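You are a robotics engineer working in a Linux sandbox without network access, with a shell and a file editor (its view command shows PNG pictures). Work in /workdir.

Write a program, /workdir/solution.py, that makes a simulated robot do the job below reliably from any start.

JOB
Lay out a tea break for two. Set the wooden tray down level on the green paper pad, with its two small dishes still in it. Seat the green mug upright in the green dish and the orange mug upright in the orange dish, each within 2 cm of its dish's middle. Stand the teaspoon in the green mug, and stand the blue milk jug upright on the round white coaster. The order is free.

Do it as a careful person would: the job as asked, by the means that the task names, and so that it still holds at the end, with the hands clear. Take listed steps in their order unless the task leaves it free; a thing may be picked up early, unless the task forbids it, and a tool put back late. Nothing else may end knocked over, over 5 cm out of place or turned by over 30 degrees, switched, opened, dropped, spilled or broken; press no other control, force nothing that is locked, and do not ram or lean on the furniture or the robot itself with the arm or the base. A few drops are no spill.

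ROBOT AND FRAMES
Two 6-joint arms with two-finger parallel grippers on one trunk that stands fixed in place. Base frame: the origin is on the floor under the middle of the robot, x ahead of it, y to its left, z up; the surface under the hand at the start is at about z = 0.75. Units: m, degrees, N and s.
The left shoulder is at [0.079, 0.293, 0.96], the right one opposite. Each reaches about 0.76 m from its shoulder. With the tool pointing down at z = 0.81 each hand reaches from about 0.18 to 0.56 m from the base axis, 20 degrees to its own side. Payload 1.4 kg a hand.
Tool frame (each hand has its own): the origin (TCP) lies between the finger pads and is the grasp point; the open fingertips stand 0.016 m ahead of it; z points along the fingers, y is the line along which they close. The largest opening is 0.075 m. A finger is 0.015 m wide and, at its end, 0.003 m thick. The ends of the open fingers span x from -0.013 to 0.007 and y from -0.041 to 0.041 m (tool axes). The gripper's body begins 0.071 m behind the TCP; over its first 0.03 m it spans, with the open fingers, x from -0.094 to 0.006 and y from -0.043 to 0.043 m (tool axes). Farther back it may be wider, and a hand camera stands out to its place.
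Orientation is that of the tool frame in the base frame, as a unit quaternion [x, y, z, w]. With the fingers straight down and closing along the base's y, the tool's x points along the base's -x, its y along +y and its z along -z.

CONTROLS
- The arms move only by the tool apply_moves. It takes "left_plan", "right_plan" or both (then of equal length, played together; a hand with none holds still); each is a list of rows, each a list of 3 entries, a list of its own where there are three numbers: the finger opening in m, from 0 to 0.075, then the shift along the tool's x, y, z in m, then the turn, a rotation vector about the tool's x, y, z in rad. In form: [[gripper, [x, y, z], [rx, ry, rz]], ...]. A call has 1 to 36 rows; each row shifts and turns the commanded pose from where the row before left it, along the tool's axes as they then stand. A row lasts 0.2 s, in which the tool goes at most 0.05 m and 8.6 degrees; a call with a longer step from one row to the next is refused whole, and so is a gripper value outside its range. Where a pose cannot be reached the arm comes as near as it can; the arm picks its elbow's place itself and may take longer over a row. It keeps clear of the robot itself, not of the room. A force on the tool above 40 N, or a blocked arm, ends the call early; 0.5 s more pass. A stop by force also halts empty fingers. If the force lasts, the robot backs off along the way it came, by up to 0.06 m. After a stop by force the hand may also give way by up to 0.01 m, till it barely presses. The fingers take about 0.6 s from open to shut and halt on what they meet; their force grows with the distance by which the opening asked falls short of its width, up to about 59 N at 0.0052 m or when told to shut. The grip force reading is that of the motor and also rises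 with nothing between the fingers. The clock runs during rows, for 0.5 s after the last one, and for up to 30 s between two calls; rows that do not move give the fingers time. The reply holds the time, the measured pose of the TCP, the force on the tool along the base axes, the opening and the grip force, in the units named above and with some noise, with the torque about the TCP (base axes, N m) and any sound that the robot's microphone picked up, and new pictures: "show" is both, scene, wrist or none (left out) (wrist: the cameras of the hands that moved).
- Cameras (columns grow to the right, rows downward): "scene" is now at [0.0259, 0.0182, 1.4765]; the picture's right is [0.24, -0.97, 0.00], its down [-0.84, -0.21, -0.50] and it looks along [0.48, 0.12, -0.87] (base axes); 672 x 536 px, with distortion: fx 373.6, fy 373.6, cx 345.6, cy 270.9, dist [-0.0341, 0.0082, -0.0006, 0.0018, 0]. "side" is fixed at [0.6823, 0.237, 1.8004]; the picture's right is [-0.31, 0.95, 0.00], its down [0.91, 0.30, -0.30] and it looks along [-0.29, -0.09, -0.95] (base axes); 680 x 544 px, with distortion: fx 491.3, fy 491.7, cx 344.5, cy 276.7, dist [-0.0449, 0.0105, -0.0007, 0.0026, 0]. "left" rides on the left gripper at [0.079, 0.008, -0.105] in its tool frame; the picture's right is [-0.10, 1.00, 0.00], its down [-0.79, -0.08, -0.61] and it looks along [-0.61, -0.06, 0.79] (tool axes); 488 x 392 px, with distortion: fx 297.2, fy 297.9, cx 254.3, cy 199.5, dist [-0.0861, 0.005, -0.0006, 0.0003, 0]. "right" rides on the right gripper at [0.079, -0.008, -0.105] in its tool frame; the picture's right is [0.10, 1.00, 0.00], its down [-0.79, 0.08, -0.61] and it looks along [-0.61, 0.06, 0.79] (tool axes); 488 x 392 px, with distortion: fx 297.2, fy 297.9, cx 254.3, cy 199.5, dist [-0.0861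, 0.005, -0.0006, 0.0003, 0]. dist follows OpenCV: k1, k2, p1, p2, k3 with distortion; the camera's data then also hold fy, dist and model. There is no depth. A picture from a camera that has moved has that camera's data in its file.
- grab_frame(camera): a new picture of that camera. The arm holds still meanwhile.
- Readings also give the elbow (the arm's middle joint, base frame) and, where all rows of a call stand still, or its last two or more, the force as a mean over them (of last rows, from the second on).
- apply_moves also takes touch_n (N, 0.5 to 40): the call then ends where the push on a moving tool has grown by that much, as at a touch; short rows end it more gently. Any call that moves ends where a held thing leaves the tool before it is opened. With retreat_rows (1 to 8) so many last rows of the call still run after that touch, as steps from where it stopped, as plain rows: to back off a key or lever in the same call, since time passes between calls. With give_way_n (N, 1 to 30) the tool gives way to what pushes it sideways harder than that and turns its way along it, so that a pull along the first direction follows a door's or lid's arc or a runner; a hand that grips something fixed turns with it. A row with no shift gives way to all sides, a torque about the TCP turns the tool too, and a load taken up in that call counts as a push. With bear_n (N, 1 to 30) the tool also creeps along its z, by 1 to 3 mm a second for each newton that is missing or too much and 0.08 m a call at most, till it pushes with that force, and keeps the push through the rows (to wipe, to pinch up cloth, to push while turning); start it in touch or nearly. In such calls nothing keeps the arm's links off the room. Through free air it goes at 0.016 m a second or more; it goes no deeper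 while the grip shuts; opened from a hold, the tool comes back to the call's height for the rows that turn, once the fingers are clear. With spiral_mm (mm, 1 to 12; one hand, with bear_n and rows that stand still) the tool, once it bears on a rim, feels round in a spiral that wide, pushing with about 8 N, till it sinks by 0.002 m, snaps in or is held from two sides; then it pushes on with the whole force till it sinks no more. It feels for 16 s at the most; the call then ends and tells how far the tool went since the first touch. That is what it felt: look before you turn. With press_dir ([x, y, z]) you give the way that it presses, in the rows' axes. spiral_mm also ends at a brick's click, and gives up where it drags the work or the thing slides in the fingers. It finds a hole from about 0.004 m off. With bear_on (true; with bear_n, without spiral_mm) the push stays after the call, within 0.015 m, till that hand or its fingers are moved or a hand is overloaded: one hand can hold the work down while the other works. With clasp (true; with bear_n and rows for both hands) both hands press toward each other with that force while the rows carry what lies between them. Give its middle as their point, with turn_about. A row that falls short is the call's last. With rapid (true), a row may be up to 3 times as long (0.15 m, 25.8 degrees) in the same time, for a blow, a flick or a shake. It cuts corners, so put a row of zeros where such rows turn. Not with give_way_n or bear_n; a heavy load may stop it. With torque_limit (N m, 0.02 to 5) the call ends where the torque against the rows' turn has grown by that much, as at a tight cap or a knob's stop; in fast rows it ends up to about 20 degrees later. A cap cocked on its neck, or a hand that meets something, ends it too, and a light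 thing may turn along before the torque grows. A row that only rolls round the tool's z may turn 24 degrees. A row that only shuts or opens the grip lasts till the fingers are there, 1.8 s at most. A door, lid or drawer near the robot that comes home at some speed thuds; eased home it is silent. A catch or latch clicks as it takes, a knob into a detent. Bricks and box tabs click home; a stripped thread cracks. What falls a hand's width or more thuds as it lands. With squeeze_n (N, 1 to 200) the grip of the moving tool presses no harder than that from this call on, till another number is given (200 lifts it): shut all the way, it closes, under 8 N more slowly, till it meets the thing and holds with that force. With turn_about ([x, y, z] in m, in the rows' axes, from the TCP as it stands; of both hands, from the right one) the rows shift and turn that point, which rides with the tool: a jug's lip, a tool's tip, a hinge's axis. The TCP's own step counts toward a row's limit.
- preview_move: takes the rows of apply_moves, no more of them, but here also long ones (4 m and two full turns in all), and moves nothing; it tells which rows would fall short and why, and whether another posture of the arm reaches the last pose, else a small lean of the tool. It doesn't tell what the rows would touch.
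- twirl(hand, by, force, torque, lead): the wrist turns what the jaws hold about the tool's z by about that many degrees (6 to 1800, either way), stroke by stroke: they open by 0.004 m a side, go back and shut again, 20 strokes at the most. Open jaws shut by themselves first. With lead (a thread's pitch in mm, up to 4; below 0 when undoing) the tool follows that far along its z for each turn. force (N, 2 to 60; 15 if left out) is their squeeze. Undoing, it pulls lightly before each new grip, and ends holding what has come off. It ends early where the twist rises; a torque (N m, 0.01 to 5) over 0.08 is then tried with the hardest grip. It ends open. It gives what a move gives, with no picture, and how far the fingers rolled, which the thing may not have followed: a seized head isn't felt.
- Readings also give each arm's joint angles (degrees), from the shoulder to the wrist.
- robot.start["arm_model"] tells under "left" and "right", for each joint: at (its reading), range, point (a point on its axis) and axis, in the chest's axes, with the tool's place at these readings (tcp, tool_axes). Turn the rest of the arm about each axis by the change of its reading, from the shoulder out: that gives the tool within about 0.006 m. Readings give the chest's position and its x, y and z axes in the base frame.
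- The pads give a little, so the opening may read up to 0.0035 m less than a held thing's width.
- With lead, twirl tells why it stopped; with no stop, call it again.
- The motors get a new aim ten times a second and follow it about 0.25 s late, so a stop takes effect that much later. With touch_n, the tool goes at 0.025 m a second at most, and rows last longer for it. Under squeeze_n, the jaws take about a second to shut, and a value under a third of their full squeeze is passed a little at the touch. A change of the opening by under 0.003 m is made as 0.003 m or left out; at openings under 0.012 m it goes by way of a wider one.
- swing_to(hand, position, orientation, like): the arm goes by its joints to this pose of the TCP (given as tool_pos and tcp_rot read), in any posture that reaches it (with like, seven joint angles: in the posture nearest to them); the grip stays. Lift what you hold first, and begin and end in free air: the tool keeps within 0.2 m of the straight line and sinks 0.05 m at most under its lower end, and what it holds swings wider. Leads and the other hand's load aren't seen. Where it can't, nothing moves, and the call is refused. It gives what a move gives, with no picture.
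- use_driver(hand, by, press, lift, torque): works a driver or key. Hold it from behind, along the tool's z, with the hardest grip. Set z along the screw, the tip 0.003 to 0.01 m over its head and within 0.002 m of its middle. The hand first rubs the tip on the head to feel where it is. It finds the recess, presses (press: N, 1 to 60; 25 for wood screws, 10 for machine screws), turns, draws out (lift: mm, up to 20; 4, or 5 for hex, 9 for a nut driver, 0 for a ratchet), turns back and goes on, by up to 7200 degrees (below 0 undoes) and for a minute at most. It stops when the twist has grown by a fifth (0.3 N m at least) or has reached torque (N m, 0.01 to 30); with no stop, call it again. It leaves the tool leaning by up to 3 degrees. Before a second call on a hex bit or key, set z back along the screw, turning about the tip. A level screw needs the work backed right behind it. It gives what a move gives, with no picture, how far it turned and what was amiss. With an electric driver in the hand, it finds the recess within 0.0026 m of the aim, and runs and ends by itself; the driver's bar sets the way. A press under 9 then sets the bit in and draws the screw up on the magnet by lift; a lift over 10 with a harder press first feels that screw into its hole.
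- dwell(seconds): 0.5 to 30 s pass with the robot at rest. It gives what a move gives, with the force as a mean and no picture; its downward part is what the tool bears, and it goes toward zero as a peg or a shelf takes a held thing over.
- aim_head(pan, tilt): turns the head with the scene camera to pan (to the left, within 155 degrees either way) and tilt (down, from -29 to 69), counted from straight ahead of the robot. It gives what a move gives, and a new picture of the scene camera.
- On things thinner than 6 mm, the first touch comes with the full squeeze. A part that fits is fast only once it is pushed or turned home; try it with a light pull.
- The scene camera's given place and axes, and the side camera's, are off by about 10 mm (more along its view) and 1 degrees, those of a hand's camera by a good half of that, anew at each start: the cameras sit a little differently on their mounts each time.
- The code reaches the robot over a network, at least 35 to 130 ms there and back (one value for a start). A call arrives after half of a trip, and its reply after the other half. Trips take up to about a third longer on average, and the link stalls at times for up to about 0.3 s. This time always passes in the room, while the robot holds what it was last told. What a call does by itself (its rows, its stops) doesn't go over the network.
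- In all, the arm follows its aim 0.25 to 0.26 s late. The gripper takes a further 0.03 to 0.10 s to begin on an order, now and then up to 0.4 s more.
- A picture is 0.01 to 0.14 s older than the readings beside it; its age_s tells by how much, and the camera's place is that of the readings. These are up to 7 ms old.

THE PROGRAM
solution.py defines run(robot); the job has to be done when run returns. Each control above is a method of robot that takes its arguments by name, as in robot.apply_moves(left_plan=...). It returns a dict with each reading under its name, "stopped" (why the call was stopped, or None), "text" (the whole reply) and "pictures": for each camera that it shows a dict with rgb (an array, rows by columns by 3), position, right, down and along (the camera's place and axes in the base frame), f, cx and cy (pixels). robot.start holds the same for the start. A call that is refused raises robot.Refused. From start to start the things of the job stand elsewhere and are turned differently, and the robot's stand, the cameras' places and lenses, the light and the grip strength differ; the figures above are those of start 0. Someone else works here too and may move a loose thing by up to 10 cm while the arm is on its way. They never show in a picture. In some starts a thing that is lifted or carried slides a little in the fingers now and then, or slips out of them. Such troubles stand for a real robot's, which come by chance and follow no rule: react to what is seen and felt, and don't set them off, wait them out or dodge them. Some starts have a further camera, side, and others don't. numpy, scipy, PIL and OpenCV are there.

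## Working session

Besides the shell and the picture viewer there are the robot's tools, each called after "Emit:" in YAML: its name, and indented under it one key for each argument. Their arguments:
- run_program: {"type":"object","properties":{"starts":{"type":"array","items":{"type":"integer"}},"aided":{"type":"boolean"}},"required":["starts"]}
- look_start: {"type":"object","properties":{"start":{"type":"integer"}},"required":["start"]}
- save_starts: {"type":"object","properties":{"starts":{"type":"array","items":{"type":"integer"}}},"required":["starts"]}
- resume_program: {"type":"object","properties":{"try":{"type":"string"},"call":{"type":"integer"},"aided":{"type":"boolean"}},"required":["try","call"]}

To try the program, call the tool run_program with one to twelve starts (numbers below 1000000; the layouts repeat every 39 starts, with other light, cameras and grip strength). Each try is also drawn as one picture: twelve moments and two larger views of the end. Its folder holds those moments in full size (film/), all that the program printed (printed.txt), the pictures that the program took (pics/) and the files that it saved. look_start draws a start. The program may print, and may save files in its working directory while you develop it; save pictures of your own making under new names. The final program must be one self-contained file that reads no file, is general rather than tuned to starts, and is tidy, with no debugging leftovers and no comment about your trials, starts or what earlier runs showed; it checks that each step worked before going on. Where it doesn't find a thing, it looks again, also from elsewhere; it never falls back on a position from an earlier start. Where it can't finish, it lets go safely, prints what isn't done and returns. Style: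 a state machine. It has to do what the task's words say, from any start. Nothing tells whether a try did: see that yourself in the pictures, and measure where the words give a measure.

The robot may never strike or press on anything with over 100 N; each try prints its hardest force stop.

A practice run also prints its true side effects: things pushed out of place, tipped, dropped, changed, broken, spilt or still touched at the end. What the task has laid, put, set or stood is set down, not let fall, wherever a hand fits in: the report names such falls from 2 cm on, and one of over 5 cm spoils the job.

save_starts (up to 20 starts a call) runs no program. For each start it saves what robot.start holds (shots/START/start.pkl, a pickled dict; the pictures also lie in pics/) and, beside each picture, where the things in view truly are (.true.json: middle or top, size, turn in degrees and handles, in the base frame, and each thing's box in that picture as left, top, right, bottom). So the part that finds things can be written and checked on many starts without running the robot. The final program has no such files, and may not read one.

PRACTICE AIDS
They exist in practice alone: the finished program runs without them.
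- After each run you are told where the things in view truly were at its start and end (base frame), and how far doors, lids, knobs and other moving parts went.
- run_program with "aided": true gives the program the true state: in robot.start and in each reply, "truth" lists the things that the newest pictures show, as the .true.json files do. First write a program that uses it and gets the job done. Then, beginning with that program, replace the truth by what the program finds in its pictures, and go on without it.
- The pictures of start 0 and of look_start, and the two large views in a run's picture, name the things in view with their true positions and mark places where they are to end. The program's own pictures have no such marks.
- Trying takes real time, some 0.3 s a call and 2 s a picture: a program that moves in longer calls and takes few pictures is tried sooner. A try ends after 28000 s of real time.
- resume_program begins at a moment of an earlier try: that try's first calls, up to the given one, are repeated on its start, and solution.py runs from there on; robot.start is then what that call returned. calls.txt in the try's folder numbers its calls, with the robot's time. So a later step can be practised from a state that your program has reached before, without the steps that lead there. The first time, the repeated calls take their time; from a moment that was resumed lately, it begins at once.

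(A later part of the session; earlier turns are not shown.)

```bash
cd /workdir && cat prog/d_planner.py prog/e_arm.py
```

```text
# ---------------------------------------------------------------- planning

ROBOT_PLATE = (np.eye(4), [(0, *PLATE_HALF, 0.01, TABLE, PLATE_TOP + 0.005)])
PARKED = {side: joints_for(side, shift(0.25, 0.52 * sign, 1.02) @ pointing(45 * sign, 10))
          for side, sign in zip(SIDES, (1, -1))}
LOOKOUTS = [(side, shift(*ARM_BASE[side]) @ turn("z", swing * sign) @ shift(0.24, 0, 0.05) @ pointing(0))
            for swing in (0, 95, -40, 45) for side, sign in zip(SIDES, (1, -1))]
FULL_SQUEEZE = 200


@dataclass
class Grip:
    """How a kind of thing is taken."""
    opening: float   # of the fingers on the way in and out
    holding: tuple   # the openings that mean it is held
    lift: float      # how far it is raised at either end of its way
    squeeze: float = FULL_SQUEEZE


GRIPS = {"tray": Grip(0.03, (0.002, 0.016), 0.03), "green mug": Grip(0.04, (0.001, 0.016), 0.04),
         "orange mug": Grip(0.04, (0.001, 0.016), 0.04), "jug": Grip(OPEN, (0.045, 0.07), 0.025),
         "spoon": Grip(0.034, (0.0008, 0.012), 0.04, 25)}

SPOON_DROOP = 5        # allowed for in a spoon held by its end, which can only give way downwards
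SPOON_EDGEWISE = 0.004   # a narrower grip means that its stem has rolled over between the fingers


@dataclass
class Plan:
    name: str
    side: str
    grasp: np.ndarray   # the tool in the thing's frame as the fingers shut
    hold: np.ndarray    # the same once the thing has settled between them
    origin: np.ndarray  # where the thing stood
    goal: np.ndarray    # where it is to end
    final: bool         # if not, the goal is a spot from which it is easier to take
    cost: float
    detours: int = 0    # how often the goal has been chosen anew on the way


def cost_of(plan):
    return plan.cost if plan else np.inf


def tray_grasps():
    """Pinches of a long wall near its middle, and of a short wall, where the hand can tilt to reach farther."""
    wall, along, heading, tilt, lean = grid((0, 180), (-0.012, 0, 0.012), (-90, 90), np.arange(-10, 56, 5), (0, 2, 4))
    tips = turn("z", wall) @ shift(0.003 - TRAY_HALF[0], along, TRAY_FLOOR + 0.007)
    hold = pointing(heading, tilt) @ shift(z=-0.016)
    long_walls = tips @ turn("y", -lean) @ hold, tips @ hold, 0.25 * lean + 40 * abs(along) + (tilt / 45) ** 2
    wall, along, heading, tilt = grid((-1, 1), np.arange(-0.05, 0.021, 0.005), (0, 180), np.arange(20, 56, 5))
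    hold = (turn("z", heading) @ shift(along, wall * (TRAY_HALF[1] - 0.003), TRAY_FLOOR + 0.005 + 0.005 * np.sin(np.radians(tilt)))
            @ pointing(0, tilt) @ shift(z=-0.016))
    short_walls = hold, hold, 1.5 + ((along - 0.01) / 0.035) ** 2 + ((tilt - 40) / 30) ** 2
    return tuple(map(np.concatenate, zip(long_walls, short_walls)))


def mug_grasps():
    """Pinches of the rim, away from the handle."""
    around, heading, tilt = grid(np.arange(45, 316, 15), (-90, 90), np.arange(-10, 51, 10))
    grasp = turn("z", around) @ shift(MUG_RADIUS - 0.002, 0, MUG_HEIGHT - 0.012) @ pointing(heading, tilt) @ shift(0.005)
    return grasp, grasp, (tilt / 30) ** 2 + 0.4 * (abs(wrap(around)) < 60)


def jug_grasps():
    """Grasps across the neck, between spout and handle."""
    off, end, tilt = grid(np.arange(-50, 51, 10), (0, 180), np.arange(20, 81, 5))
    grasp = shift(z=0.085 + 0.008 * ramp(tilt, 60, 80)) @ pointing(end + off, tilt) @ shift(0.003, 0, 0.002)
    cost = 1.2 * (off / 50) ** 4 + ((tilt - 55) / 35) ** 2
    return grasp, grasp, cost


def spoon_grasps():
    """Fingertip pinches across the stem: square ones near its end, and any at its arch, which stands higher."""
    along, heading, skew, tilt, lean = np.hstack([grid((-0.096, -0.086), (0, 180), 0, np.arange(-40, 51, 10), 0),
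                                                  grid((-0.064, -0.05), (0, 180), np.arange(-60, 61, 15), np.arange(-40, 51, 10),
                                                       (-20, -12, -6, 0, 6, 12, 20))])
    tips = transform(pointing(0, tilt, lean), [(x, y, 0) for x in (0.0054, -0.008) for y in (-0.006, 0.006)])
    seat = shift(along, 0, 0.001 - tips[..., 2].min(1))
    hold = pointing(heading, tilt, lean) @ shift(z=-0.016)
    cost = (skew / 35) ** 2 + (lean / 14) ** 2 + 0.6 * (tilt / 45) ** 2 + 0.2 * ((along == -0.096) | (along == -0.05))
    droop = -SPOON_DROOP * (along < -0.08)
    return seat @ turn("z", skew) @ hold, seat @ turn("y", droop) @ hold, cost


GRASPS = {"tray": tray_grasps(), "green mug": mug_grasps(), "orange mug": mug_grasps(), "jug": jug_grasps(),
          "spoon": spoon_grasps()}


def nearest_solid(points, radii, obstacles):
    """The least distance from each set of balls to the obstacles."""
    least = np.full(points.shape[:-2], 1.0)
    for pose, solids in obstacles:
        x, y, z = np.moveaxis((points - pose[:3, 3]) @ pose[:3, :3], -1, 0)
        for middle, half_x, half_y, rounding, bottom, top in solids:
            dx, dy = abs(x - middle) - half_x, abs(y) - half_y
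            flat = np.hypot(np.maximum(dx, 0), np.maximum(dy, 0)) + np.minimum(np.maximum(dx, dy), 0) - rounding
            tall = np.maximum(z - top, bottom - z)
            gap = np.hypot(np.maximum(flat, 0), np.maximum(tall, 0)) + np.minimum(np.maximum(flat, tall), 0)
            least = np.minimum(least, (gap - radii).min(-1))
    return least


def placed_balls(*sets):
    points = np.concatenate([transform(pose, balls[:, :3]) for pose, balls in sets], -2)
    return points, np.concatenate([balls[:, 3] for _, balls in sets])


def standoff(side, tool, back=0.075, up=0.03):
    """The reachable pose nearest to one behind and above a grasp."""
    return tool_pose(side, within_limits(joints_for(side, shift(z=up) @ tool @ shift(z=-back))))


def line(side, start, end, by_joints=False):
    """Joint angles along a straight way of the tool, or of the joints."""
    first, last = (within_limits(joints_for(side, pose)) for pose in (start, end))
    count = 2 + int(max(distance(start, end) / 0.015, abs(last - first).max() / 4))
    if by_joints:
        return np.linspace(first, last, count)
    step = step_between(start, end)
    return within_limits(joints_for(side, np.array([start @ nudge(step * t) for t in np.linspace(0, 1, count)])))


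class Planner:
    def __init__(self, scene, ignored=()):
        self.scene, self.ignored = scene, ignored
        self.dislike = {name: np.zeros(len(grasps)) for name, (grasps, _, _) in GRASPS.items()}

    def note_failure(self, plan):
        """Makes grasps like one that failed less attractive."""
        tips_and_palm = [(0, 0, 0.016), (0, 0, -0.03), (0.03, 0, 0)]
        apart = np.linalg.norm(transform(GRASPS[plan.name][0], tips_and_palm) - transform(plan.grasp, tips_and_palm), axis=2)
        self.dislike[plan.name] += np.exp(-apart.mean(1) / 0.015)

    def obstacles(self, *without):
        names = [name for name in self.scene.known() if name not in without + self.ignored]
        return [(self.scene.pose(name), SHAPES[name].solids) for name in names] + [ROBOT_PLATE]

    def clearance(self, side, joints, gap, target=None, carried=False):
        """The room round the arm and its fingers; the fingers may touch the target, and nothing minds it if it is carried."""
        links = link_poses(side, joints)
        points, radii = placed_balls((links[-1], PALM_BALLS), *[(links[i], balls) for i, balls in LINK_BALLS.items()])
        moving = with_contents(target) if carried else ()
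        room = np.minimum(nearest_solid(points, radii, self.obstacles(*moving)), (points[..., 2] - radii).min(-1) - TABLE)
        beside = self.obstacles(target, *moving, "pad", "coaster") if target else self.obstacles()
        return np.minimum(room, nearest_solid(*placed_balls((links[-1], finger_balls(gap))), beside))

    def thing_clearance(self, name, poses, *without):
        return nearest_solid(*placed_balls((poses, SKINS[name])), self.obstacles(*with_contents(name), *without))

    def station_cost(self, side, name, tools, carried):
        """How awkward it is to take or leave a thing with these tool poses; infinite if it cannot be done."""
        grip, flat = GRIPS[name], tools.reshape(-1, 4, 4)
        joints = joints_for(side, flat)
        room = np.minimum(joint_room(joints), joint_room(joints_for(side, shift(z=grip.lift) @ flat)) + 3)
        cost = np.full(len(flat), np.inf)
        usable = np.flatnonzero(room > 0)
        for part in np.array_split(usable, 1 + len(usable) // 2000):
            behind = joints_for(side, standoff(side, flat[part], 0.05, 0.01))
            clear = np.minimum(self.clearance(side, joints[part], grip.opening, name, carried),
                               self.clearance(side, behind, grip.opening, name, carried))
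            cost[part] = np.where(clear > 0.002, 2 * np.exp(-room[part] / 10) + 4 * np.exp(-clear / 0.01), np.inf)
        return cost.reshape(tools.shape[:-2])

    def goals(self, name):
        """The poses in which a thing may end, and what each costs."""
        pose = self.scene.pose
        if name == "tray":
            quarter, skew, along = grid((0, 90, 180, 270), (-20, -10, 0, 10, 20), (-0.03, -0.015, 0, 0.015, 0.03))
            goals = levelled(pose("pad"), TABLE + PAD_HEIGHT) @ shift(0, along) @ turn("z", quarter + skew)
            swing = wrap(yaw_of(goals) - yaw_of(pose("tray")))
            cost = (swing / 50) ** 2 + (skew / 12) ** 2 + (along / 0.03) ** 2 + 0.5 * (skew != 0)
            return goals, cost + self.crowding(name, goals, "pad")
        if name in DISHES:
            dish = pose(DISHES[name])
            goals = levelled(dish, dish[2, 3] + DISH_SEAT) @ turn("z", np.arange(0, 360, 10)) @ shift(-0.003)
            cost = self.crowding(name, goals, "pad", *with_contents("tray"), *DISHES)
            for other in set(DISHES.values()) & set(self.scene.known()) - {DISHES[name]}:
                handle_gap = distance(goals @ shift(0.07, 0, -DISH_SEAT), pose(other)) - MUG_RADIUS
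                cost += 4 * np.exp(-(handle_gap - 0.01) / 0.015)
            return goals, cost
        if name == "jug":
            off, towards, yaw = grid((0, 0.006, 0.012, 0.018), (150, 180, 210), np.arange(0, 360, 6))
            coaster = pose("coaster")
            goals = shift(*coaster[:2, 3], TABLE + COASTER_HEIGHT) @ turn("z", towards) @ shift(off) @ turn("z", yaw)
            return goals, (off / 0.01) ** 2 + self.crowding(name, goals, "coaster")
        towards, lean, roll = grid(np.arange(0, 360, 30), (0, 9, 18), np.arange(0, 360, 15))
        once = (lean > 0) | (towards == 0)
        towards, lean, roll = towards[once], lean[once], roll[once]
        goals = (shift(*pose("green mug")[:3, 3]) @ turn("z", towards) @ shift(-0.018 * np.tan(np.radians(lean)), 0, MUG_FLOOR + 0.006)
                 @ turn("y", lean) @ turn("z", roll) @ SPOON_UPRIGHT)
        return goals, (lean / 18) ** 2

    def crowding(self, name, poses, *without):
        clear = self.thing_clearance(name, poses, *without)
        return np.where(clear > 0, 3 * np.exp(-np.maximum(clear, 0) / 0.008), np.inf)

    def finishing_costs(self, side, name, holds, goals, goal_costs):
        """For each hold, the best of the goals and its cost."""
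        usable = np.flatnonzero(np.isfinite(goal_costs))
        if not len(usable) or not len(holds):
            return np.zeros(len(holds), int), np.full(len(holds), np.inf)
        costs = self.station_cost(side, name, goals[usable] @ holds[:, None], True) + goal_costs[usable]
        return usable[costs.argmin(1)], costs.min(1)

    def low_way_cost(self, side, name, hold, goal):
        """How tight the straight way is for a thing that is kept just above the table."""
        start = self.scene.pose(name)
        step = step_between(start, goal)
        poses = shift(z=GRIPS[name].lift) @ np.array([start @ nudge(step * t) for t in np.linspace(0.15, 0.9, 6)])
        clear = min(self.clearance(side, within_limits(joints_for(side, poses @ hold)), 0.01, name, True).min(),
                    self.thing_clearance(name, poses, "pad").min())
        return min(4 * np.exp(-clear / 0.015), 8.0)

    def sound_grasps(self, name):
        """Which grasps will do for the thing's final move."""
        fingertips = GRASPS[name][1] @ shift(z=0.016)
        return (fingertips[:, 0, 3] < -0.08) | (name != "spoon")

    def best_plan(self, name, sides, goals, goal_costs, allowed, final):
        grasps, holds, costs = (values[allowed] for values in GRASPS[name])
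        best = None
        for side in sides:
            taking = costs + self.dislike[name][allowed] + self.station_cost(side, name, self.scene.pose(name) @ grasps, False)
            short = [i for i in np.argsort(taking)[:90] if np.isfinite(taking[i])]
            goal, leaving = self.finishing_costs(side, name, holds[short], goals, goal_costs)
            total = taking[short] + leaving
            if name == "tray":
                total += [self.low_way_cost(side, name, holds[i], goals[j]) for i, j in zip(short, goal)]
            if short and total.min() < cost_of(best):
                i = total.argmin()
                best = Plan(name, side, grasps[short[i]], holds[short[i]], self.scene.pose(name), goals[goal[i]], final, total[i])
        return best

    def free_spots(self, name):
        """Poses on the bare table near a thing, and the cost of getting there."""
        x, y, yaw = grid(np.arange(0.32, 0.63, 0.06), np.arange(-0.56, 0.57, 0.07), np.arange(0, 360, 30))
        spots = shift(x, y, TABLE) @ turn("z", yaw)
        spots = spots[distance(spots, self.scene.pose(name)) < 0.4]
        spots = spots[(self.thing_clearance(name, spots) > 0.03) & self.scene.is_bare(spots, 0.07)]
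        return spots, 3 * distance(spots, self.scene.pose(name))

    def handy_spots(self, name):
        """Free spots, with the cost of finishing the thing's move from each."""
        spots, away = self.free_spots(name)
        grasps, holds, costs = (values[self.sound_grasps(name)] for values in GRASPS[name])
        onward = np.full(len(spots), np.inf)
        for side in SIDES:
            total = costs + self.finishing_costs(side, name, holds, *self.goals(name))[1]
            short = [i for i in np.argsort(total)[:12] if np.isfinite(total[i])]
            if short and len(spots):
                taking = self.station_cost(side, name, spots[:, None] @ grasps[short], True)
                onward = np.minimum(onward, (taking + total[short]).min(1))
        onward += away
        best = np.argsort(onward)[:150]
        return spots[best], onward[best]

    def plan(self, name, sides=SIDES):
        """The best way to move a thing to its goal, by way of a free spot if the direct way is poor."""
        direct = self.best_plan(name, sides, *self.goals(name), self.sound_grasps(name), True)
        if name == "tray":
            return self.make_room(direct) or direct
        if cost_of(direct) < 4.5:
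            return direct
        staged = self.best_plan(name, sides, *self.handy_spots(name), slice(None), False)
        return staged if cost_of(staged) + 1.5 < cost_of(direct) else direct

    def new_goal(self, plan, final):
        """The plan for a thing that is in the hand already: to its goal if that is asked for and can be reached, else to a free spot."""
        hold = np.linalg.inv(self.scene.in_hand(plan.name))
        goals, costs = self.goals(plan.name) if final else self.free_spots(plan.name)
        (best,), (cost,) = self.finishing_costs(plan.side, plan.name, hold[None], goals, costs)
        if np.isfinite(cost):
            return replace(plan, goal=goals[best], final=final, detours=plan.detours + 1)
        return self.new_goal(plan, False) if final else replace(plan, goal=plan.origin, final=False)

    def make_room(self, direct):
        """A plan that sets a thing aside if it stands in the tray's way."""
        for names in [(name,) for name in GRIPS if name != "tray"] + [tuple(DISHES)]:
            if cost_of(direct) < 3.5 or not set(names) <= set(self.scene.known()):
                continue
            without = Planner(self.scene, names)
            if cost_of(without.best_plan("tray", SIDES, *without.goals("tray"), slice(None), True)) + 3 < cost_of(direct):
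                spots, costs = self.free_spots(names[0])
                lane = np.minimum(*(distance(spots, self.scene.pose(end)) for end in ("tray", "pad")))
                plan = self.best_plan(names[0], SIDES, spots, np.where(lane > 0.3, costs, np.inf), slice(None), False)
                if plan:
                    return plan
        return None

    def route(self, side, start, end, gap, carried=None):
        """Joint angles from one tool pose to another, as low as is clear."""
        best = (-np.inf, None)
        for rise in (0, 0.02, 0.04, 0.07, 0.1, 0.14, 0.2):
            top = max(start[2, 3], end[2, 3]) + rise
            corners = [shift(z=top - pose[2, 3]) @ pose for pose in (start, end)]
            for corners in ([corners] if rise else [[start, end], corners]):
                for by_joints in (False, True):
                    way = np.vstack([line(side, start, corners[0]), line(side, *corners, by_joints), line(side, corners[1], end)])
                    if abs(np.diff(way, axis=0)).max() > 12:
                        continue
                    tools = tool_pose(side, way)
                    clear = self.clearance(side, way, gap, carried, bool(carried))
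                    if carried:
                        poses = tools @ self.scene.in_hand(carried)
                        floor = transform(poses, SKINS[carried][:, :3])[..., 2].min(1) - TABLE
                        clear = np.minimum(clear, np.minimum(floor, self.thing_clearance(carried, poses)))
                    from_ends = np.minimum(distance(tools, start), distance(tools, end))
                    wanted = np.minimum(min(clear[0], clear[-1]) - 0.003 + 0.3 * from_ends, 0.015 if carried else 0.035)
                    margin = (clear - wanted).min()
                    if margin >= 0:
                        return way
                    best = max(best, (margin, way), key=lambda entry: entry[0])
        return best[1]


# ---------------------------------------------------------------- moving an arm

STIFFNESS = np.array([80.0, 80.0, 90.0, 15.0, 16.0, 18.0])   # N m per radian
FRICTION = np.array([0.2, 0.6, 0.35, 0.35, 0.3, 0.25])      # degrees by which a moving joint stays behind
FAST, STEADY, SLOW, GENTLE = (0.04, 7.0), (0.022, 5.0), (0.011, 2.5), (0.005, 1.5)   # shift and turn per row
RESTING_ROWS = 3   # at the end of a move: a picture only agrees with the readings once the hand is still


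class Stopped(Exception):
    """A move was cut short by a push on the hand, or by the loss of what it held."""


class Arm:
    """Moves one arm through true poses, allowing for its reading errors, its sag and its friction."""

    def __init__(self, robot, scene, side):
        self.robot, self.scene, self.side = robot, scene, side
        self.aim = scene.reading(side)
        self.opening = OPEN
        self.load = None          # weight and its centre in the tool frame
        self.trim = np.zeros(6)   # joint angles added to make up for what the arm fell short by

    @property
    def pose(self):
        return self.scene.pose(self.side)

    @property
    def gap(self):
        return self.scene.gap[self.side]

    def sag(self, joints):
        if self.load is None:
            return np.zeros(6)
        weight, centre = self.load
        force = -weight * tool_pose(self.side, joints)[2, :3]
        return np.degrees(jacobian(self.side, joints).T @ np.r_[force, np.cross(centre, force)] / STIFFNESS)

    def send(self, aims, **options):
        for first in range(0, len(aims), 36):
            poses = [self.aim, *aims[first:first + 36]]
            rows = [[self.opening, step[:3].tolist(), step[3:].tolist()] for step in map(step_between, poses, poses[1:])]
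            reply = self.robot.apply_moves(**{self.side + "_plan": rows}, **options)
            self.scene.read(reply)
            self.aim = poses[-1]
            if reply["stopped"]:
                self.aim, self.trim = self.scene.reading(self.side), np.zeros(6)
                raise Stopped(reply["stopped"])

    def follow(self, way, pace):
        """Goes along joint angles that stand for true poses, easing in and out."""
        joints = self.scene.joint_readings(self.side, tool_pose(self.side, way))
        lead = list(accumulate(np.diff(joints, axis=0), lambda lead, step: np.clip(lead + 4 * step, -FRICTION, FRICTION),
                               initial=np.zeros(6)))
        joints = joints + lead - [self.sag(row) for row in joints] + self.trim
        present = joints_for(self.side, self.aim)
        fade = np.linspace(1, 0, len(joints))[:, None] ** 2
        joints = np.clip(joints + fade * (present - joints[0]), JOINT_MIN - (1, 1, 3, 0.5, 0.5, 0.5), JOINT_MAX + 0.5)
        poses = tool_pose(self.side, joints)
        steps = abs(np.array([step_between(a, b) for a, b in zip(poses, poses[1:])]))
        rows = np.r_[0, np.cumsum(np.max([np.linalg.norm(steps[:, :3], axis=1) / pace[0],
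                                          np.degrees(np.linalg.norm(steps[:, 3:], axis=1)) / pace[1],
                                          abs(np.diff(joints, axis=0)).max(1) / 9], axis=0) + 1e-6)]
        count = int(rows[-1]) + (3 if rows[-1] > 2 else 1)
        speed = np.minimum(np.minimum(np.arange(1, count + 1), np.arange(count, 0, -1)) / 3, 1)
        times = np.cumsum(np.r_[speed, np.zeros(RESTING_ROWS)]) / speed.sum() * rows[-1]
        self.send(tool_pose(self.side, np.transpose([np.interp(times, rows, angle) for angle in joints.T])))

    def go(self, target, pace=SLOW):
        self.follow(line(self.side, self.pose, target), pace)

    def make_up_for(self, target):
        """Adds what the arm now falls short of a pose by to its coming moves."""
        short = self.scene.joint_readings(self.side, target) - self.scene.joints[self.side]
        self.trim = np.clip(self.trim + 0.8 * short, -5, 5)

    def settle(self, target, tolerance=0.002, tries=3):
        for _ in range(tries):
            if distance(self.pose, target) < tolerance:
                break
            self.make_up_for(target)
            self.go(target)

    def relax(self):
        """Stops pulling or pushing: the command comes to where the tool is."""
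        self.load, self.trim = None, np.zeros(6)
        self.go(self.pose)

    def set_fingers(self, opening, squeeze=FULL_SQUEEZE, rows=3):
        self.opening = opening
        self.send([self.aim] * rows, squeeze_n=squeeze)
```

```bash
cd /workdir && cat prog/c_scene.py
```

```text
# ---------------------------------------------------------------- seeing

# Each paint as log red over green, log blue over green and log brightness, all relative to the table top.
PAINTS = {"table": (0, 0, 0), "paper": (-0.42, -0.03, -0.14), "green": (-0.62, -0.4, -0.8), "orange": (0.54, -0.8, -0.8),
          "mint": (-0.48, -0.1, -0.28), "peach": (0.34, -0.15, -0.35), "blue": (-0.62, 0.87, -1.0),
          "white": (-0.09, 0.34, 0.19), "wood": (0.12, 0, -0.2), "mouth": (-0.05, 0.26, -0.3),
          "steel": (-0.02, 0.3, -0.4), "dark": (-0.08, 0.3, -1.5), "shade": (0.2, 0.05, -0.85)}
FOUND, IN_SIGHT = 0.6, 0.3   # the least match, and the least share in sight, at which a thing counts as seen
OUTLINED = 0.45              # the share of its outline that must lie on edges to bear that out


def contrast_axis(paint, behind):
    """Weights that turn the difference between two paints into 1, trusting hue more than brightness."""
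    change = np.subtract(paint, behind)
    weighted = change * (1, 0.6, 0.15)
    return weighted / np.maximum((weighted * change).sum(-1, keepdims=True), 1e-3)


def backdrops(layers):
    """The colour behind a thing that stands on the bare table, or before each of the layers."""
    return np.array([PAINTS["table"]] + [PAINTS[paint or "table"] for _, paint, _ in layers])


class View:
    """A picture, with maps of how well each pixel suits each paint."""

    def __init__(self, picture):
        self.rgb = picture["rgb"].astype(np.float32)
        self.size = np.array(self.rgb.shape[1::-1])
        self.focal = np.array([picture["f"], picture.get("fy", picture["f"])])
        self.centre = np.array([picture["cx"], picture["cy"]])
        self.distortion = picture.get("dist", np.zeros(5))
        axes = Rotation.from_matrix(np.transpose([picture[key] for key in ("right", "down", "along")]))
        self.given_pose = frame(picture["position"], axes.as_matrix())
        red, green, blue = np.moveaxis(np.log(cv2.GaussianBlur(self.rgb, (0, 0), 0.7) + 6), 2, 0)
        u, v, light = red - green - 0.09, blue - green + 0.35, green - 5.3
        self.colour = np.dstack([u, v, light])
        greenish, reddish = ramp(u, -0.15, -0.3) * ramp(v, 0.4, 0.25), ramp(u, 0.14, 0.24)
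        grey = ramp(v, 0.08, 0.18) * ramp(abs(u + 0.04), 0.24, 0.16)
        woody = ramp(u, -0.08, 0) * ramp(u, 0.5, 0.38)
        self.maps = {"paper": greenish, "mint": greenish, "green": ramp(u + 0.15 * v, -0.1, -0.22) * ramp(v, 0.2, 0.1),
                     "peach": reddish * ramp(u - 0.8 * v + 0.3 * light, -0.05, 0.1), "orange": reddish,
                     "blue": ramp(v - u, 0.6, 0.9) * ramp(v, 0.35, 0.5), "white": grey * ramp(light, -0.7, -0.4),
                     "mouth": grey * ramp(light, -2.2, -1.7), "steel": ramp(v, -0.15, -0.05) * ramp(abs(u), 0.3, 0.2),
                     "wood": woody, "shade": woody, "dark": ramp(light, -0.4, -0.8),
                     "table": ramp(abs(u), 0.16, 0.12) * ramp(v, 0.11, 0.08) * ramp(light, -0.8, -0.6)}

    def pixels(self, points):
        x, y = np.moveaxis(points[..., :2] / np.maximum(points[..., 2:], 1e-3), -1, 0)
        k1, k2, p1, p2 = self.distortion[:4]
        r2 = np.minimum(x * x + y * y, 2.0)
        k = 1 + k1 * r2 + k2 * r2 * r2
        return np.stack([x * k + 2 * p1 * x * y + p2 * (r2 + 2 * x * x),
                         y * k + 2 * p2 * x * y + p1 * (r2 + 2 * y * y)], -1) * self.focal + self.centre

    def inside(self, pixels, border=1):
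        return ((pixels > border) & (pixels < self.size - 1 - border)).all(-1)

    def sample(self, image, pixels):
        return cv2.remap(image, pixels.astype(np.float32), None, cv2.INTER_LINEAR, borderMode=cv2.BORDER_REPLICATE)

    def match(self, probes, poses, hidden):
        """For poses in the camera's frame: how well the probes suit the picture, and what share of them is in sight."""
        scores, shares = [], []
        for probe in probes:
            points = transform(poses, probe.points)
            pixels = self.pixels(points)
            weight = np.ones(points.shape[:2])
            if probe.facing is not None:
                facing = probe.facing @ np.swapaxes(poses[:, :3, :3], 1, 2)
                cosine = -(facing * points).sum(2) / np.linalg.norm(facing, axis=2) / np.linalg.norm(points, axis=2)
                weight = ramp(cosine, 0.03, 0.2)
            seen = weight * self.inside(pixels) * (points[..., 2] > 0.03) * (self.sample(hidden, pixels) == 0)
            suits = self.sample(self.maps[probe.paint], pixels)
            for beside in (self.pixels(transform(poses, others)) for others in probe.beside):
                seen *= self.inside(beside) * (self.sample(hidden, beside) == 0)
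                change = self.sample(self.colour, pixels) - self.sample(self.colour, beside)
                suits = np.minimum(suits, ramp(change @ contrast_axis(PAINTS[probe.paint], PAINTS[probe.against]), 0.05, 0.35))
            scores.append(((seen * suits).sum(1) + FOUND) / (seen.sum(1) + 1))
            shares.append(seen.sum(1) / np.maximum(weight.sum(1), 1e-6))
        return (np.min(scores, 0) + np.mean(scores, 0)) / 2, np.mean(shares, 0)

    @staticmethod
    def outlines(pieces):
        """The corners of each convex piece's outline, in the camera's frame."""
        for piece in pieces:
            piece = piece[piece[:, 2] > 0.02]
            flat = (piece[:, :2] / piece[:, 2:]).astype(np.float32)
            if len(piece) > 2 and (flat.min(0) < 1.5).all() and (flat.max(0) > -1.5).all():
                corners = cv2.convexHull(flat, returnPoints=False)[:, 0]
                yield piece[np.r_[corners, corners[0]]]

    def draw(self, layers):
        """For layers (owner, paint, pieces) from back to front: the number of the one that each pixel shows."""
        index = np.zeros(self.rgb.shape[:2], np.uint8)
        for number, (_, _, pieces) in enumerate(layers, 1):
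            for corners in self.outlines(pieces):
                cv2.fillPoly(index, [np.round(np.clip(self.pixels(corners), -3000, 3000) * 8).astype(np.int32)], number, shift=3)
        return index

    def trace(self, layers, spacing=4):
        """Samples the outlines that stay in sight: their layer, the layer behind, the point and its normal."""
        samples = [np.zeros((0, 6))]
        for number, (_, paint, pieces) in enumerate(layers, 1):
            for corners in self.outlines(pieces if paint else ()):
                sides = np.diff(np.clip(self.pixels(corners), -3000, 3000), axis=0)
                lengths = np.hypot(*sides.T) + 1e-9
                ends = np.r_[0, np.cumsum(lengths)]
                way = np.arange(spacing / 2, ends[-1], spacing)
                k = np.searchsorted(ends, way) - 1
                share = ((way - ends[k]) / lengths[k])[:, None]
                share = share * corners[k, 2:] / (share * corners[k, 2:] + (1 - share) * corners[k + 1, 2:])
                samples.append(np.c_[np.full(len(k), number), corners[k] + (corners[k + 1] - corners[k]) * share,
                                     sides[k, ::-1] * (1, -1) / lengths[k, None]])
        samples = np.vstack(samples)
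        samples = samples[self.inside(self.pixels(samples[:, 1:4]), 5)]
        layer, points, normals = samples[:, 0].astype(int), samples[:, 1:4], samples[:, 4:]
        index, pixels = self.draw(layers), self.pixels(points)
        deep, within, behind, far = (index[tuple(np.round(pixels + off * normals).astype(int).T[::-1])] for off in (-3, -1, 2.5, 4.5))
        free = (within == layer) & (deep <= layer) & (behind < layer) & (far < layer)
        return layer[free], behind[free], points[free], normals[free]

    def edges(self, paint, behind, pixels, normals, reach):
        """Looks across one outline for a paint's edge: how many pixels out it lies, and how sure that is."""
        def across(image, offsets):
            return self.sample(image, pixels[:, None] + normals[:, None] * offsets[..., None])

        wide = np.arange(-reach - 4, reach + 5.0)[None]
        level = (across(self.colour, wide) * contrast_axis(PAINTS[paint], behind)[:, None]).sum(2)
        step = cv2.filter2D(level, -1, np.array([[0.2, 0.4, 0.4, 0, -0.4, -0.4, -0.2]]))
        suits = across(self.maps[paint], wide)
        peak = (step[:, 4:-4] >= step[:, 3:-5]) & (step[:, 4:-4] >= step[:, 5:-3])
        sure = peak * ramp(step[:, 4:-4], 0.05, 0.55) * np.maximum(suits[:, 3:-5], suits[:, 2:-6])
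        offsets, rows, expected, slack = wide[0, 4:-4], np.arange(len(pixels)), 0, reach
        if reach > 5:
            shifts = np.transpose(grid(*[np.linspace(-reach, reach, 25)] * 2))
            shifts = shifts[np.hypot(*shifts.T) <= reach]
            slack = 2 + reach / 8
            spread = cv2.dilate(sure, np.ones((1, 1 + 2 * int(slack / 2)), np.uint8))
            votes = spread[rows, np.round(shifts @ normals.T).astype(int) + reach].sum(1)
            expected = normals @ shifts[np.argmax(votes * (1 - 0.3 * (shifts ** 2).sum(1) / reach ** 2)), :, None]
        nearness = np.exp(-0.7 * ((offsets - expected) / slack) ** 2) * np.ones_like(sure)
        best = np.argmax(sure * nearness, 1)
        fine = offsets[best, None] + np.arange(-3, 3.1, 0.5)
        strip = across(self.rgb, fine)
        slope = -(np.diff(strip, axis=1) * (strip[:, :3].mean(1) - strip[:, -3:].mean(1))[:, None]).sum(2)
        slope = np.maximum(slope, 0) ** 2 + 1e-6
        sure = sure[rows, best] * (nearness[rows, best] > 0.1)
        return (slope * (fine[:, 1:] - 0.25)).sum(1) / slope.sum(1), sure * (sure > 0.2)


def changed_share(before, after):
    """How much of the disc in a square patch shows colours that were nowhere near there before."""
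    after = after - np.median(after - before, (0, 1))
    near = np.ones((5, 5), np.uint8)
    excess = np.maximum(after - cv2.dilate(before, near), cv2.erode(before, near) - after)
    disc = cv2.getStructuringElement(cv2.MORPH_ELLIPSE, before.shape[:2]) > 0
    return (excess.max(2) > 0.07)[disc].mean()


def spread(shifts, turns):
    """Standard deviations of a step, from millimetres and degrees."""
    return np.r_[np.broadcast_to(shifts, 3) / 1000, np.radians(np.broadcast_to(turns, 3))]


CAMERA_ERROR, MOUNT_ERROR = spread((8, 8, 14), 0.9), spread((3, 3, 6), 0.5)
JOINT_ERROR, FLEX = np.radians((0.8, 0.6, 0.6, 2.0, 2.0, 3.0)), spread(1.5, 0.7)
STANDING, IN_HAND = spread((12, 12, 0.5), (0.3, 0.3, 12)), spread(4, 5)
SET_DOWN = spread((4, 4, 1.5), (1.5, 1.5, 4))
DRIFT, SLIDE = spread((1, 1, 0.1), (0.05, 0.05, 1)), spread(1.5, 2)


class Scene:
    """Where things, hands and cameras truly are: a tree of poses, each with a Kalman filtered correction.

    A hand's pose is its reading, corrected for constant errors of the joints and for a flex that
    changes with the posture. Every picture is fitted with all of these at once.
    """

    def __init__(self, start):
        nodes = [*SHAPES, *SIDES, *(side + " joints" for side in SIDES), *(name + " camera" for name in (*SIDES, "scene", "side"))]
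        self.slot = {node: slice(6 * i, 6 * i + 6) for i, node in enumerate(nodes)}
        self.mean, self.covariance = np.zeros(6 * len(nodes)), np.eye(6 * len(nodes))
        self.parent, self.base, self.lever, self.joints, self.gap = {}, {}, {}, {}, {}
        self.missing = set(SHAPES)
        self.refuted = {name: [] for name in SHAPES}   # where a hand has looked for it in vain
        self.bare_table = np.zeros((0, 2), np.float32)
        self.empty_mouth = None
        for side in SIDES:
            self.reset(side + " joints", None, np.eye(4), JOINT_ERROR)
            self.reset(side, side + " joints", np.eye(4), FLEX)
        self.read(start)
        for side in SIDES:
            mount = np.linalg.inv(self.reading(side)) @ View(start["pictures"][side]).given_pose
            self.reset(side + " camera", side, mount, MOUNT_ERROR)
        for camera in ("scene", "side"):
            self.reset(camera + " camera", None, np.eye(4), CAMERA_ERROR)

    def reset(self, node, parent, pose, deviation):
        slot = self.slot[node]
        self.parent[node], self.base[node], self.mean[slot] = parent, pose, 0
        self.covariance[slot], self.covariance[:, slot] = 0, 0
        self.covariance[slot, slot] = np.diag(deviation ** 2)

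    def loosen(self, node, deviation):
        self.covariance[self.slot[node], self.slot[node]] += np.diag(deviation ** 2)

    def read(self, reply):
        for side in SIDES:
            reading = frame(reply[side + "_tool_pos"], Rotation.from_quat(reply[side + "_tcp_rot"]).as_matrix())
            joints = joints_for(side, reading)
            kept = np.exp(-np.linalg.norm(joints - self.joints.get(side, joints)) / 80)
            slot = self.slot[side]
            self.mean[slot] *= kept
            self.covariance[slot] *= kept
            self.covariance[:, slot] *= kept
            self.loosen(side, FLEX * np.sqrt(1 - kept ** 2))
            self.base[side + " joints"], self.lever[side + " joints"] = reading, jacobian(side, joints)
            self.joints[side], self.gap[side] = joints, reply[side + "_finger_gap"]

    def reading(self, side):
        return self.base[side + " joints"]

    def joint_readings(self, side, tools):
        """What the joints read when a hand truly has these poses, or is as near to them as it can come."""
        joints = joints_for(side, tools @ np.linalg.inv(self.local(side))) - np.degrees(self.mean[self.slot[side + " joints"]])
        return within_limits(joints)

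    def local(self, node):
        correction = self.mean[self.slot[node]]
        if node in self.lever:
            side = node.split()[0]
            return tool_pose(side, self.joints[side] + np.degrees(correction))
        return self.base[node] @ nudge(correction)

    def pose(self, node):
        return self.pose(self.parent[node]) @ self.local(node) if self.parent[node] else self.local(node)

    def chain(self, node):
        return [node] + self.chain(self.parent[node]) if node else []

    def known(self):
        return [name for name in SHAPES if name in self.base]

    def held(self, name):
        return any(node in SIDES for node in self.chain(name))

    def in_hand(self, name):
        return self.local(name)

    def attach(self, name, side, pose):
        self.reset(name, side, pose, IN_HAND)
        self.missing.discard(name)

    def spoon_in_mug(self):
        return self.parent.get("spoon") == "green mug"

    def centre_in_hand(self, name):
        return transform(self.in_hand(name), SKINS[name][:, :3]).mean(0)

    def lose(self, name):
        """Notes that a thing has left the hand and has come to rest somewhere below."""
        pose = self.pose(name)
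        if name == "spoon" and np.hypot(*(pose - self.pose("green mug"))[:2, 3]) < MUG_RADIUS:
            self.reset(name, "green mug", shift(z=MUG_FLOOR) @ SPOON_UPRIGHT, SET_DOWN)
        else:
            self.put(name, levelled(pose, self.floor_under(name, *pose[:2, 3])))
        self.missing |= set(with_contents(name))
< truncated lines 269-277 >
...ame: pose, **contents}.items():
            self.put(thing, place)

    def floor_under(self, name, x, y):
        """The height at which a thing would stand at these places."""
        floor = np.full(np.shape(x), TABLE + TRAY_FLOOR * (name in DISHES.values()))
        for support, half, rise in (("pad", PAD_HALF, PAD_HEIGHT), ("coaster", 0.035, COASTER_HEIGHT), ("tray", TRAY_HALF, TRAY_FLOOR),
                                    ("green dish", 0.025, DISH_SEAT), ("orange dish", 0.025, DISH_SEAT)):
            if support in self.base and SHAPES[support].level < SHAPES[name].level:
                pose = self.pose(support)
                over = (abs((np.stack([x, y], -1) - pose[:2, 3]) @ pose[:2, :2]) < half).all(-1)
                floor = np.where(over, np.maximum(floor, pose[2, 3] + rise), floor)
        return floor

    def layers(self, camera, names):
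        """What the camera should see, back to front. Layers without a paint only hide others."""
        eye = self.pose(camera + " camera")
        into = np.linalg.inv(eye)

        def order(name):
            return SHAPES[name].level + 5 * (self.held(name) and name != "spoon"), -np.hypot(*(self.pose(name) - eye)[:2, 3])

        layers = [(name, paint, [transform(into @ self.pose(name), piece) for piece in pieces])
                  for name in sorted(names, key=order) for paint, pieces in SHAPES[name].parts
                  if paint != "mouth" or (np.linalg.inv(self.pose(name)) @ eye)[2, 3] > MUG_HEIGHT + 0.01]
        layers.append(("plate", None, [transform(into, oblong(*PLATE_HALF, PLATE_TOP))]))
        for side in SIDES:
            hand = into @ self.pose(side)
            if side == camera:
                empty = self.gap[side] > 0.02 and side not in [self.parent[name] for name in self.known()]
                layers.append((side, "dark" if empty else None, [transform(hand, piece) for piece in finger_pieces(self.gap[side])]))
                layers.append((side, None, [transform(hand, piece) for piece in palm_pieces(self.gap[side])]))
            else:
                layers.append((side, None, [transform(into, piece) for piece in arm_pieces(side, self.joints[side], self.gap[side])]))
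        return layers

    def sensitivity(self, view, camera, owner, points, normals):
        """How far outline points move along their normals, in pixels, with each entry of the state."""
        across = normals * view.focal / points[:, 2:]
        push = np.c_[across, -(across * points[:, :2]).sum(1) / points[:, 2]]
        into = np.linalg.inv(self.pose(camera + " camera"))
        rows = np.zeros((len(points), len(self.mean)))
        for sign, chain in ((1, self.chain(owner)), (-1, self.chain(camera + " camera"))):
            for node in chain:
                pose = into @ self.pose(node)
                local = np.c_[push @ pose[:3, :3], np.cross(points - pose[:3, 3], push) @ pose[:3, :3]]
                rows[:, self.slot[node]] += sign * local @ self.lever.get(node, np.eye(6))
        return rows

    def fit(self, view, camera, names):
        """Moves the estimate until the outlines lie on the picture's edges. Returns the new covariance."""
        prior, information = self.mean.copy(), np.linalg.inv(self.covariance)
        total = information
        for narrowing in (1, 0.6, 0.3, 0.15, 0, 0):
            layers = self.layers(camera, names)
            layer, behind, points, normals = view.trace(layers)
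            found = []
            for number in np.unique(layer):
                (owner, paint, _), own = layers[number - 1], layer == number
                rows = self.sensitivity(view, camera, owner, points[own], normals[own])
                doubt = np.sqrt(((rows @ self.covariance) * rows).sum(1).max())
                reach = max(3, int(narrowing * min(4 + 2.5 * doubt, 50)))
                offsets, sure = view.edges(paint, backdrops(layers)[behind[own]], view.pixels(points[own]), normals[own], reach)
                found.append((rows, offsets, sure / max(2, own.sum() / 15), np.full(own.sum(), reach)))
            if not found:
                break
            rows, offsets, weights, reaches = map(np.concatenate, zip(*found))
            step = np.zeros(len(prior))
            for tolerance in (1, 0.5, 0.3, 0.2):
                trust = weights / (1 + ((offsets - rows @ step) / np.maximum(tolerance * reaches, 1.2)) ** 2) ** 2
                total = information + rows.T @ (rows * trust[:, None])
                step = np.linalg.solve(total, rows.T @ (trust * offsets) - information @ (self.mean - prior))
            self.mean = self.mean + step
        return np.linalg.inv(total)

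    def note_table(self, view, camera):
        """Adds the large stretches of bare table top that a picture shows, as points a centimetre apart."""
        x, y = np.meshgrid(np.arange(-0.2, 1.3, 0.01), np.arange(-1, 1, 0.01))
        spots = transform(np.linalg.inv(self.pose(camera + " camera")), np.dstack([x, y, np.full_like(x, TABLE)]))
        pixels = view.pixels(spots)
        bare = view.inside(pixels) & (spots[..., 2] > 0.1) & (view.sample(view.maps["table"], pixels) > 0.5)
        bare = cv2.morphologyEx(bare.astype(np.uint8), cv2.MORPH_OPEN, np.ones((3, 3), np.uint8))
        stretch = cv2.connectedComponents(bare)[1]
        large = (bare > 0) & (np.bincount(stretch.ravel())[stretch] > 300)
        self.bare_table = np.unique(np.vstack([self.bare_table, np.c_[x[large], y[large]]]).astype(np.float32), axis=0)

    def on_table(self, poses):
        """Whether poses are within the outline of all the table top that has been seen."""
        if len(self.bare_table) < 3:
            return np.full(len(poses), True)
        outline = cv2.convexHull(self.bare_table)[:, 0]
        sides = np.roll(outline, -1, 0) - outline
        inward = sides[:, ::-1] * (-1, 1) / np.hypot(*sides.T)[:, None]
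        return (poses[:, :2, 3] @ inward.T - (outline * inward).sum(1)).min(1) > -0.02

    def is_bare(self, poses, radius):
        """Whether the table top has been seen bare all round poses."""
        seen = cKDTree(self.bare_table).query_ball_point(poses[:, :2, 3], radius, return_length=True)
        return seen > 0.93 * np.pi * (radius / 0.01) ** 2

    def hidden_from(self, view, camera, name, others):
        """The pixels in which the robot or other things may cover a thing."""
        return view.draw(self.layers(camera, [other for other in others if other != name and {name, other} != set(DISHES.values())
                                              and SHAPES[other].level >= SHAPES[name].level])).clip(0, 1)

    def candidates(self, view, camera, name, others):
        """A few poses, on the table within the arms' reach, at which the colours suit a standing thing best."""
        if name == "tray" and camera in SIDES and not set(DISHES.values()) & set(others):
            return
        shape, into = SHAPES[name], np.linalg.inv(self.pose(camera + " camera"))
        hidden = self.hidden_from(view, camera, name, others)
        x, y = grid(np.arange(0.05, 0.96, 0.005), np.arange(-0.75, 0.75, 0.005))
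        poses = shift(x, y, self.floor_under(name, x, y))
        eye = self.pose(camera + " camera")
        likely = (np.hypot(x - 0.06, abs(y) - 0.3) < 0.88) & self.on_table(poses) & (distance(poses, eye) < 2.8 * (eye[2, 3] - TABLE))
        for other in others:
            if {name, other} <= set(with_contents("tray")):
                likely &= distance(poses, self.pose(other)) < (0.08 if "tray" in (name, other) else 0.15)
        if camera not in SIDES:
            likely &= sum(distance(poses, place) < 0.04 for place in self.refuted[name]) < 2
        poses = poses[likely]
        if name != "tray" and len(shape.yaws) > 1:
            poses = poses[np.argsort(-self.ranks(view, shape.probes[:1], into @ poses, hidden))[:300]]
        poses = (poses[:, None] @ turn("z", np.array(shape.yaws))).reshape(-1, 4, 4)
        poses = poses[np.argsort(-self.ranks(view, shape.probes, into @ poses, hidden))]
        for _ in range(3):
            if len(poses):
                score, share = view.match(shape.probes, into @ poses[:1], hidden)
                if score[0] > FOUND and share[0] > shape.findable:
                    yield poses[0]
                poses = poses[distance(poses, poses[0]) > 0.05]

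    def search(self, view, camera, name, others):
        """The first candidate that is borne out by its outline, or None. Tray and dishes bear out each other."""
        for pose in self.candidates(view, camera, name, others):
            if name in with_contents("tray"):
                return pose
            trial = deepcopy(self)
            trial.move(name, pose)
            trial.fit(view, camera, [*others, name])
            if name in VESSELS:
                handle = turn("z", trial.handle_turn(view, camera, name, others))
                pose = pose @ handle
                trial.move(name, trial.pose(name) @ handle)
                trial.fit(view, camera, [*others, name])
            if trial.outline_share(view, camera, name, others) > OUTLINED - 0.05:
                return pose
        return None

    @staticmethod
    def ranks(view, probes, poses, hidden):
        results = [view.match(probes, part, hidden) for part in np.array_split(poses, 1 + len(poses) // 4000) if len(part)]
        return np.concatenate([[]] + [0.3 + (score - 0.3) * np.sqrt(share) for score, share in results])

    def handle_turn(self, view, camera, name, others):
        """By how much a vessel must be turned for its handle to lie where the picture shows one."""
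        paint, pieces = SHAPES[name].parts[0]
        below = self.layers(camera, [other for other in others if other not in VESSELS])
        behind = backdrops(below)[view.draw(below)]
        level = ((view.colour - behind) * contrast_axis(PAINTS[paint], behind)).sum(2)
        near_paint = cv2.dilate(view.maps[paint], np.ones((5, 5), np.uint8))
        gain = (ramp(level, 0.1, 0.5) * near_paint - 0.3) * (self.hidden_from(view, camera, name, others) == 0)
        pose, angles = np.linalg.inv(self.pose(camera + " camera")) @ self.pose(name), np.arange(0, 360, 10)
        areas = np.array([gain[view.draw([(name, paint, [transform(pose @ turn("z", angle), piece) for piece in pieces])]) > 0].sum()
                          for angle in angles]) * (pose[2, 3] / view.focal[0]) ** 2
        settled = np.degrees(np.sqrt(self.covariance[self.slot[name], self.slot[name]][5, 5])) < 8
        return angles[np.argmax(areas + (2e-4 if settled else 3e-5) * (angles == 0))]

    def outline_share(self, view, camera, name, others):
        """How much of a thing's outline, as far as it is in sight, lies on an edge of its paint."""
        layers = self.layers(camera, {name, *others})
        layer, behind, points, normals = view.trace(layers)
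        hits = []
        for number in np.unique(layer):
            (owner, paint, _), own = layers[number - 1], layer == number
            if owner == name:
                offsets, sure = view.edges(paint, backdrops(layers)[behind[own]], view.pixels(points[own]), normals[own], 5)
                hits.extend((sure > 0.3) & (abs(offsets) < 1.3 + 0.001 * view.focal[0] / points[own, 2]))
        return sum(hits) / (len(hits) + 5)

    def judge(self, view, camera, name, others):
        """True if the picture shows the thing in its place, False if it shows that it is not there, None if it cannot tell."""
        if any(self.judge(view, camera, dish, others) for dish in with_contents(name)[1:] if dish in others):
            return True
        score, share = view.match(SHAPES[name].probes, np.linalg.inv(self.pose(camera + " camera")) @ self.pose(name)[None],
                                  self.hidden_from(view, camera, name, others))
        if share[0] < IN_SIGHT:
            return None
        return bool(score[0] > FOUND or self.outline_share(view, camera, name, others) > OUTLINED)

    def sees_spoon_in_mug(self, view):
        """Compares the green mug's mouth in a picture of the head camera with how it looked while empty."""
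        x, y = np.meshgrid(*[np.linspace(-0.03, 0.03, 41)] * 2)
        pose = np.linalg.inv(self.pose("scene camera")) @ shift(*self.pose("green mug")[:3, 3])
        mouth = view.sample(view.colour, view.pixels(transform(pose, np.dstack([x, y, np.full_like(x, MUG_HEIGHT)]))))
        if not self.spoon_in_mug() or self.empty_mouth is None:
            self.empty_mouth = mouth
        return changed_share(self.empty_mouth, mouth) > 0.03

    def observe(self, picture, camera, wanted=()):
        """Updates the estimate from a picture, and searches it for wanted things that are not where they were.

        Returns the names of the things that it shows.
        """
        view = View(picture)
        if camera not in SIDES:
            self.base[camera + " camera"] = view.given_pose
            self.note_table(view, camera)
        for name in self.known():
            self.loosen(name, SLIDE if self.parent[name] in SIDES else DRIFT)
        wanted = [name for name in SHAPES if name in wanted and not (name in self.base and self.held(name))]
        # Pictures show too little of the spoon to follow it while it is in a hand or in the mug.
        names = [name for name in self.known() if name not in self.missing and not (name == "spoon" and self.parent[name])]
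        prior = self.mean.copy()

        def refit():
            self.mean = prior.copy()
            return self.fit(view, camera, names)

        def move(name, pose):
            self.move(name, pose)
            for thing in with_contents(name):
                prior[self.slot[thing]] = 0

        covariance = refit()
        gone = [name for name in names if self.judge(view, camera, name, names) is False]
        if gone:
            names = [name for name in names if name not in gone]
            for name in set(gone) & set(wanted) if camera in SIDES else ():
                self.refuted[name].append(self.pose(name))
            covariance = refit()
        in_mug = set()
        if camera == "scene" and "spoon" in wanted and "green mug" in names and self.sees_spoon_in_mug(view):
            in_mug.add("spoon")
        sought = [name for name in wanted if name not in names and name not in in_mug]
        for name in sought:
            pose = self.search(view, camera, name, names)
            if pose is not None:
                move(name, pose)
                names.append(name)
        if set(sought) & set(names):
            covariance = refit()
        for name in set(wanted) & set(names) & set(VESSELS):
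            angle = self.handle_turn(view, camera, name, names)
            if angle:
                move(name, self.pose(name) @ turn("z", angle))
                covariance = refit()
        self.covariance = covariance
        shown = in_mug | {name for name in names if self.judge(view, camera, name, names)}
        self.missing = (self.missing | set(sought)) - shown
        return shown
```

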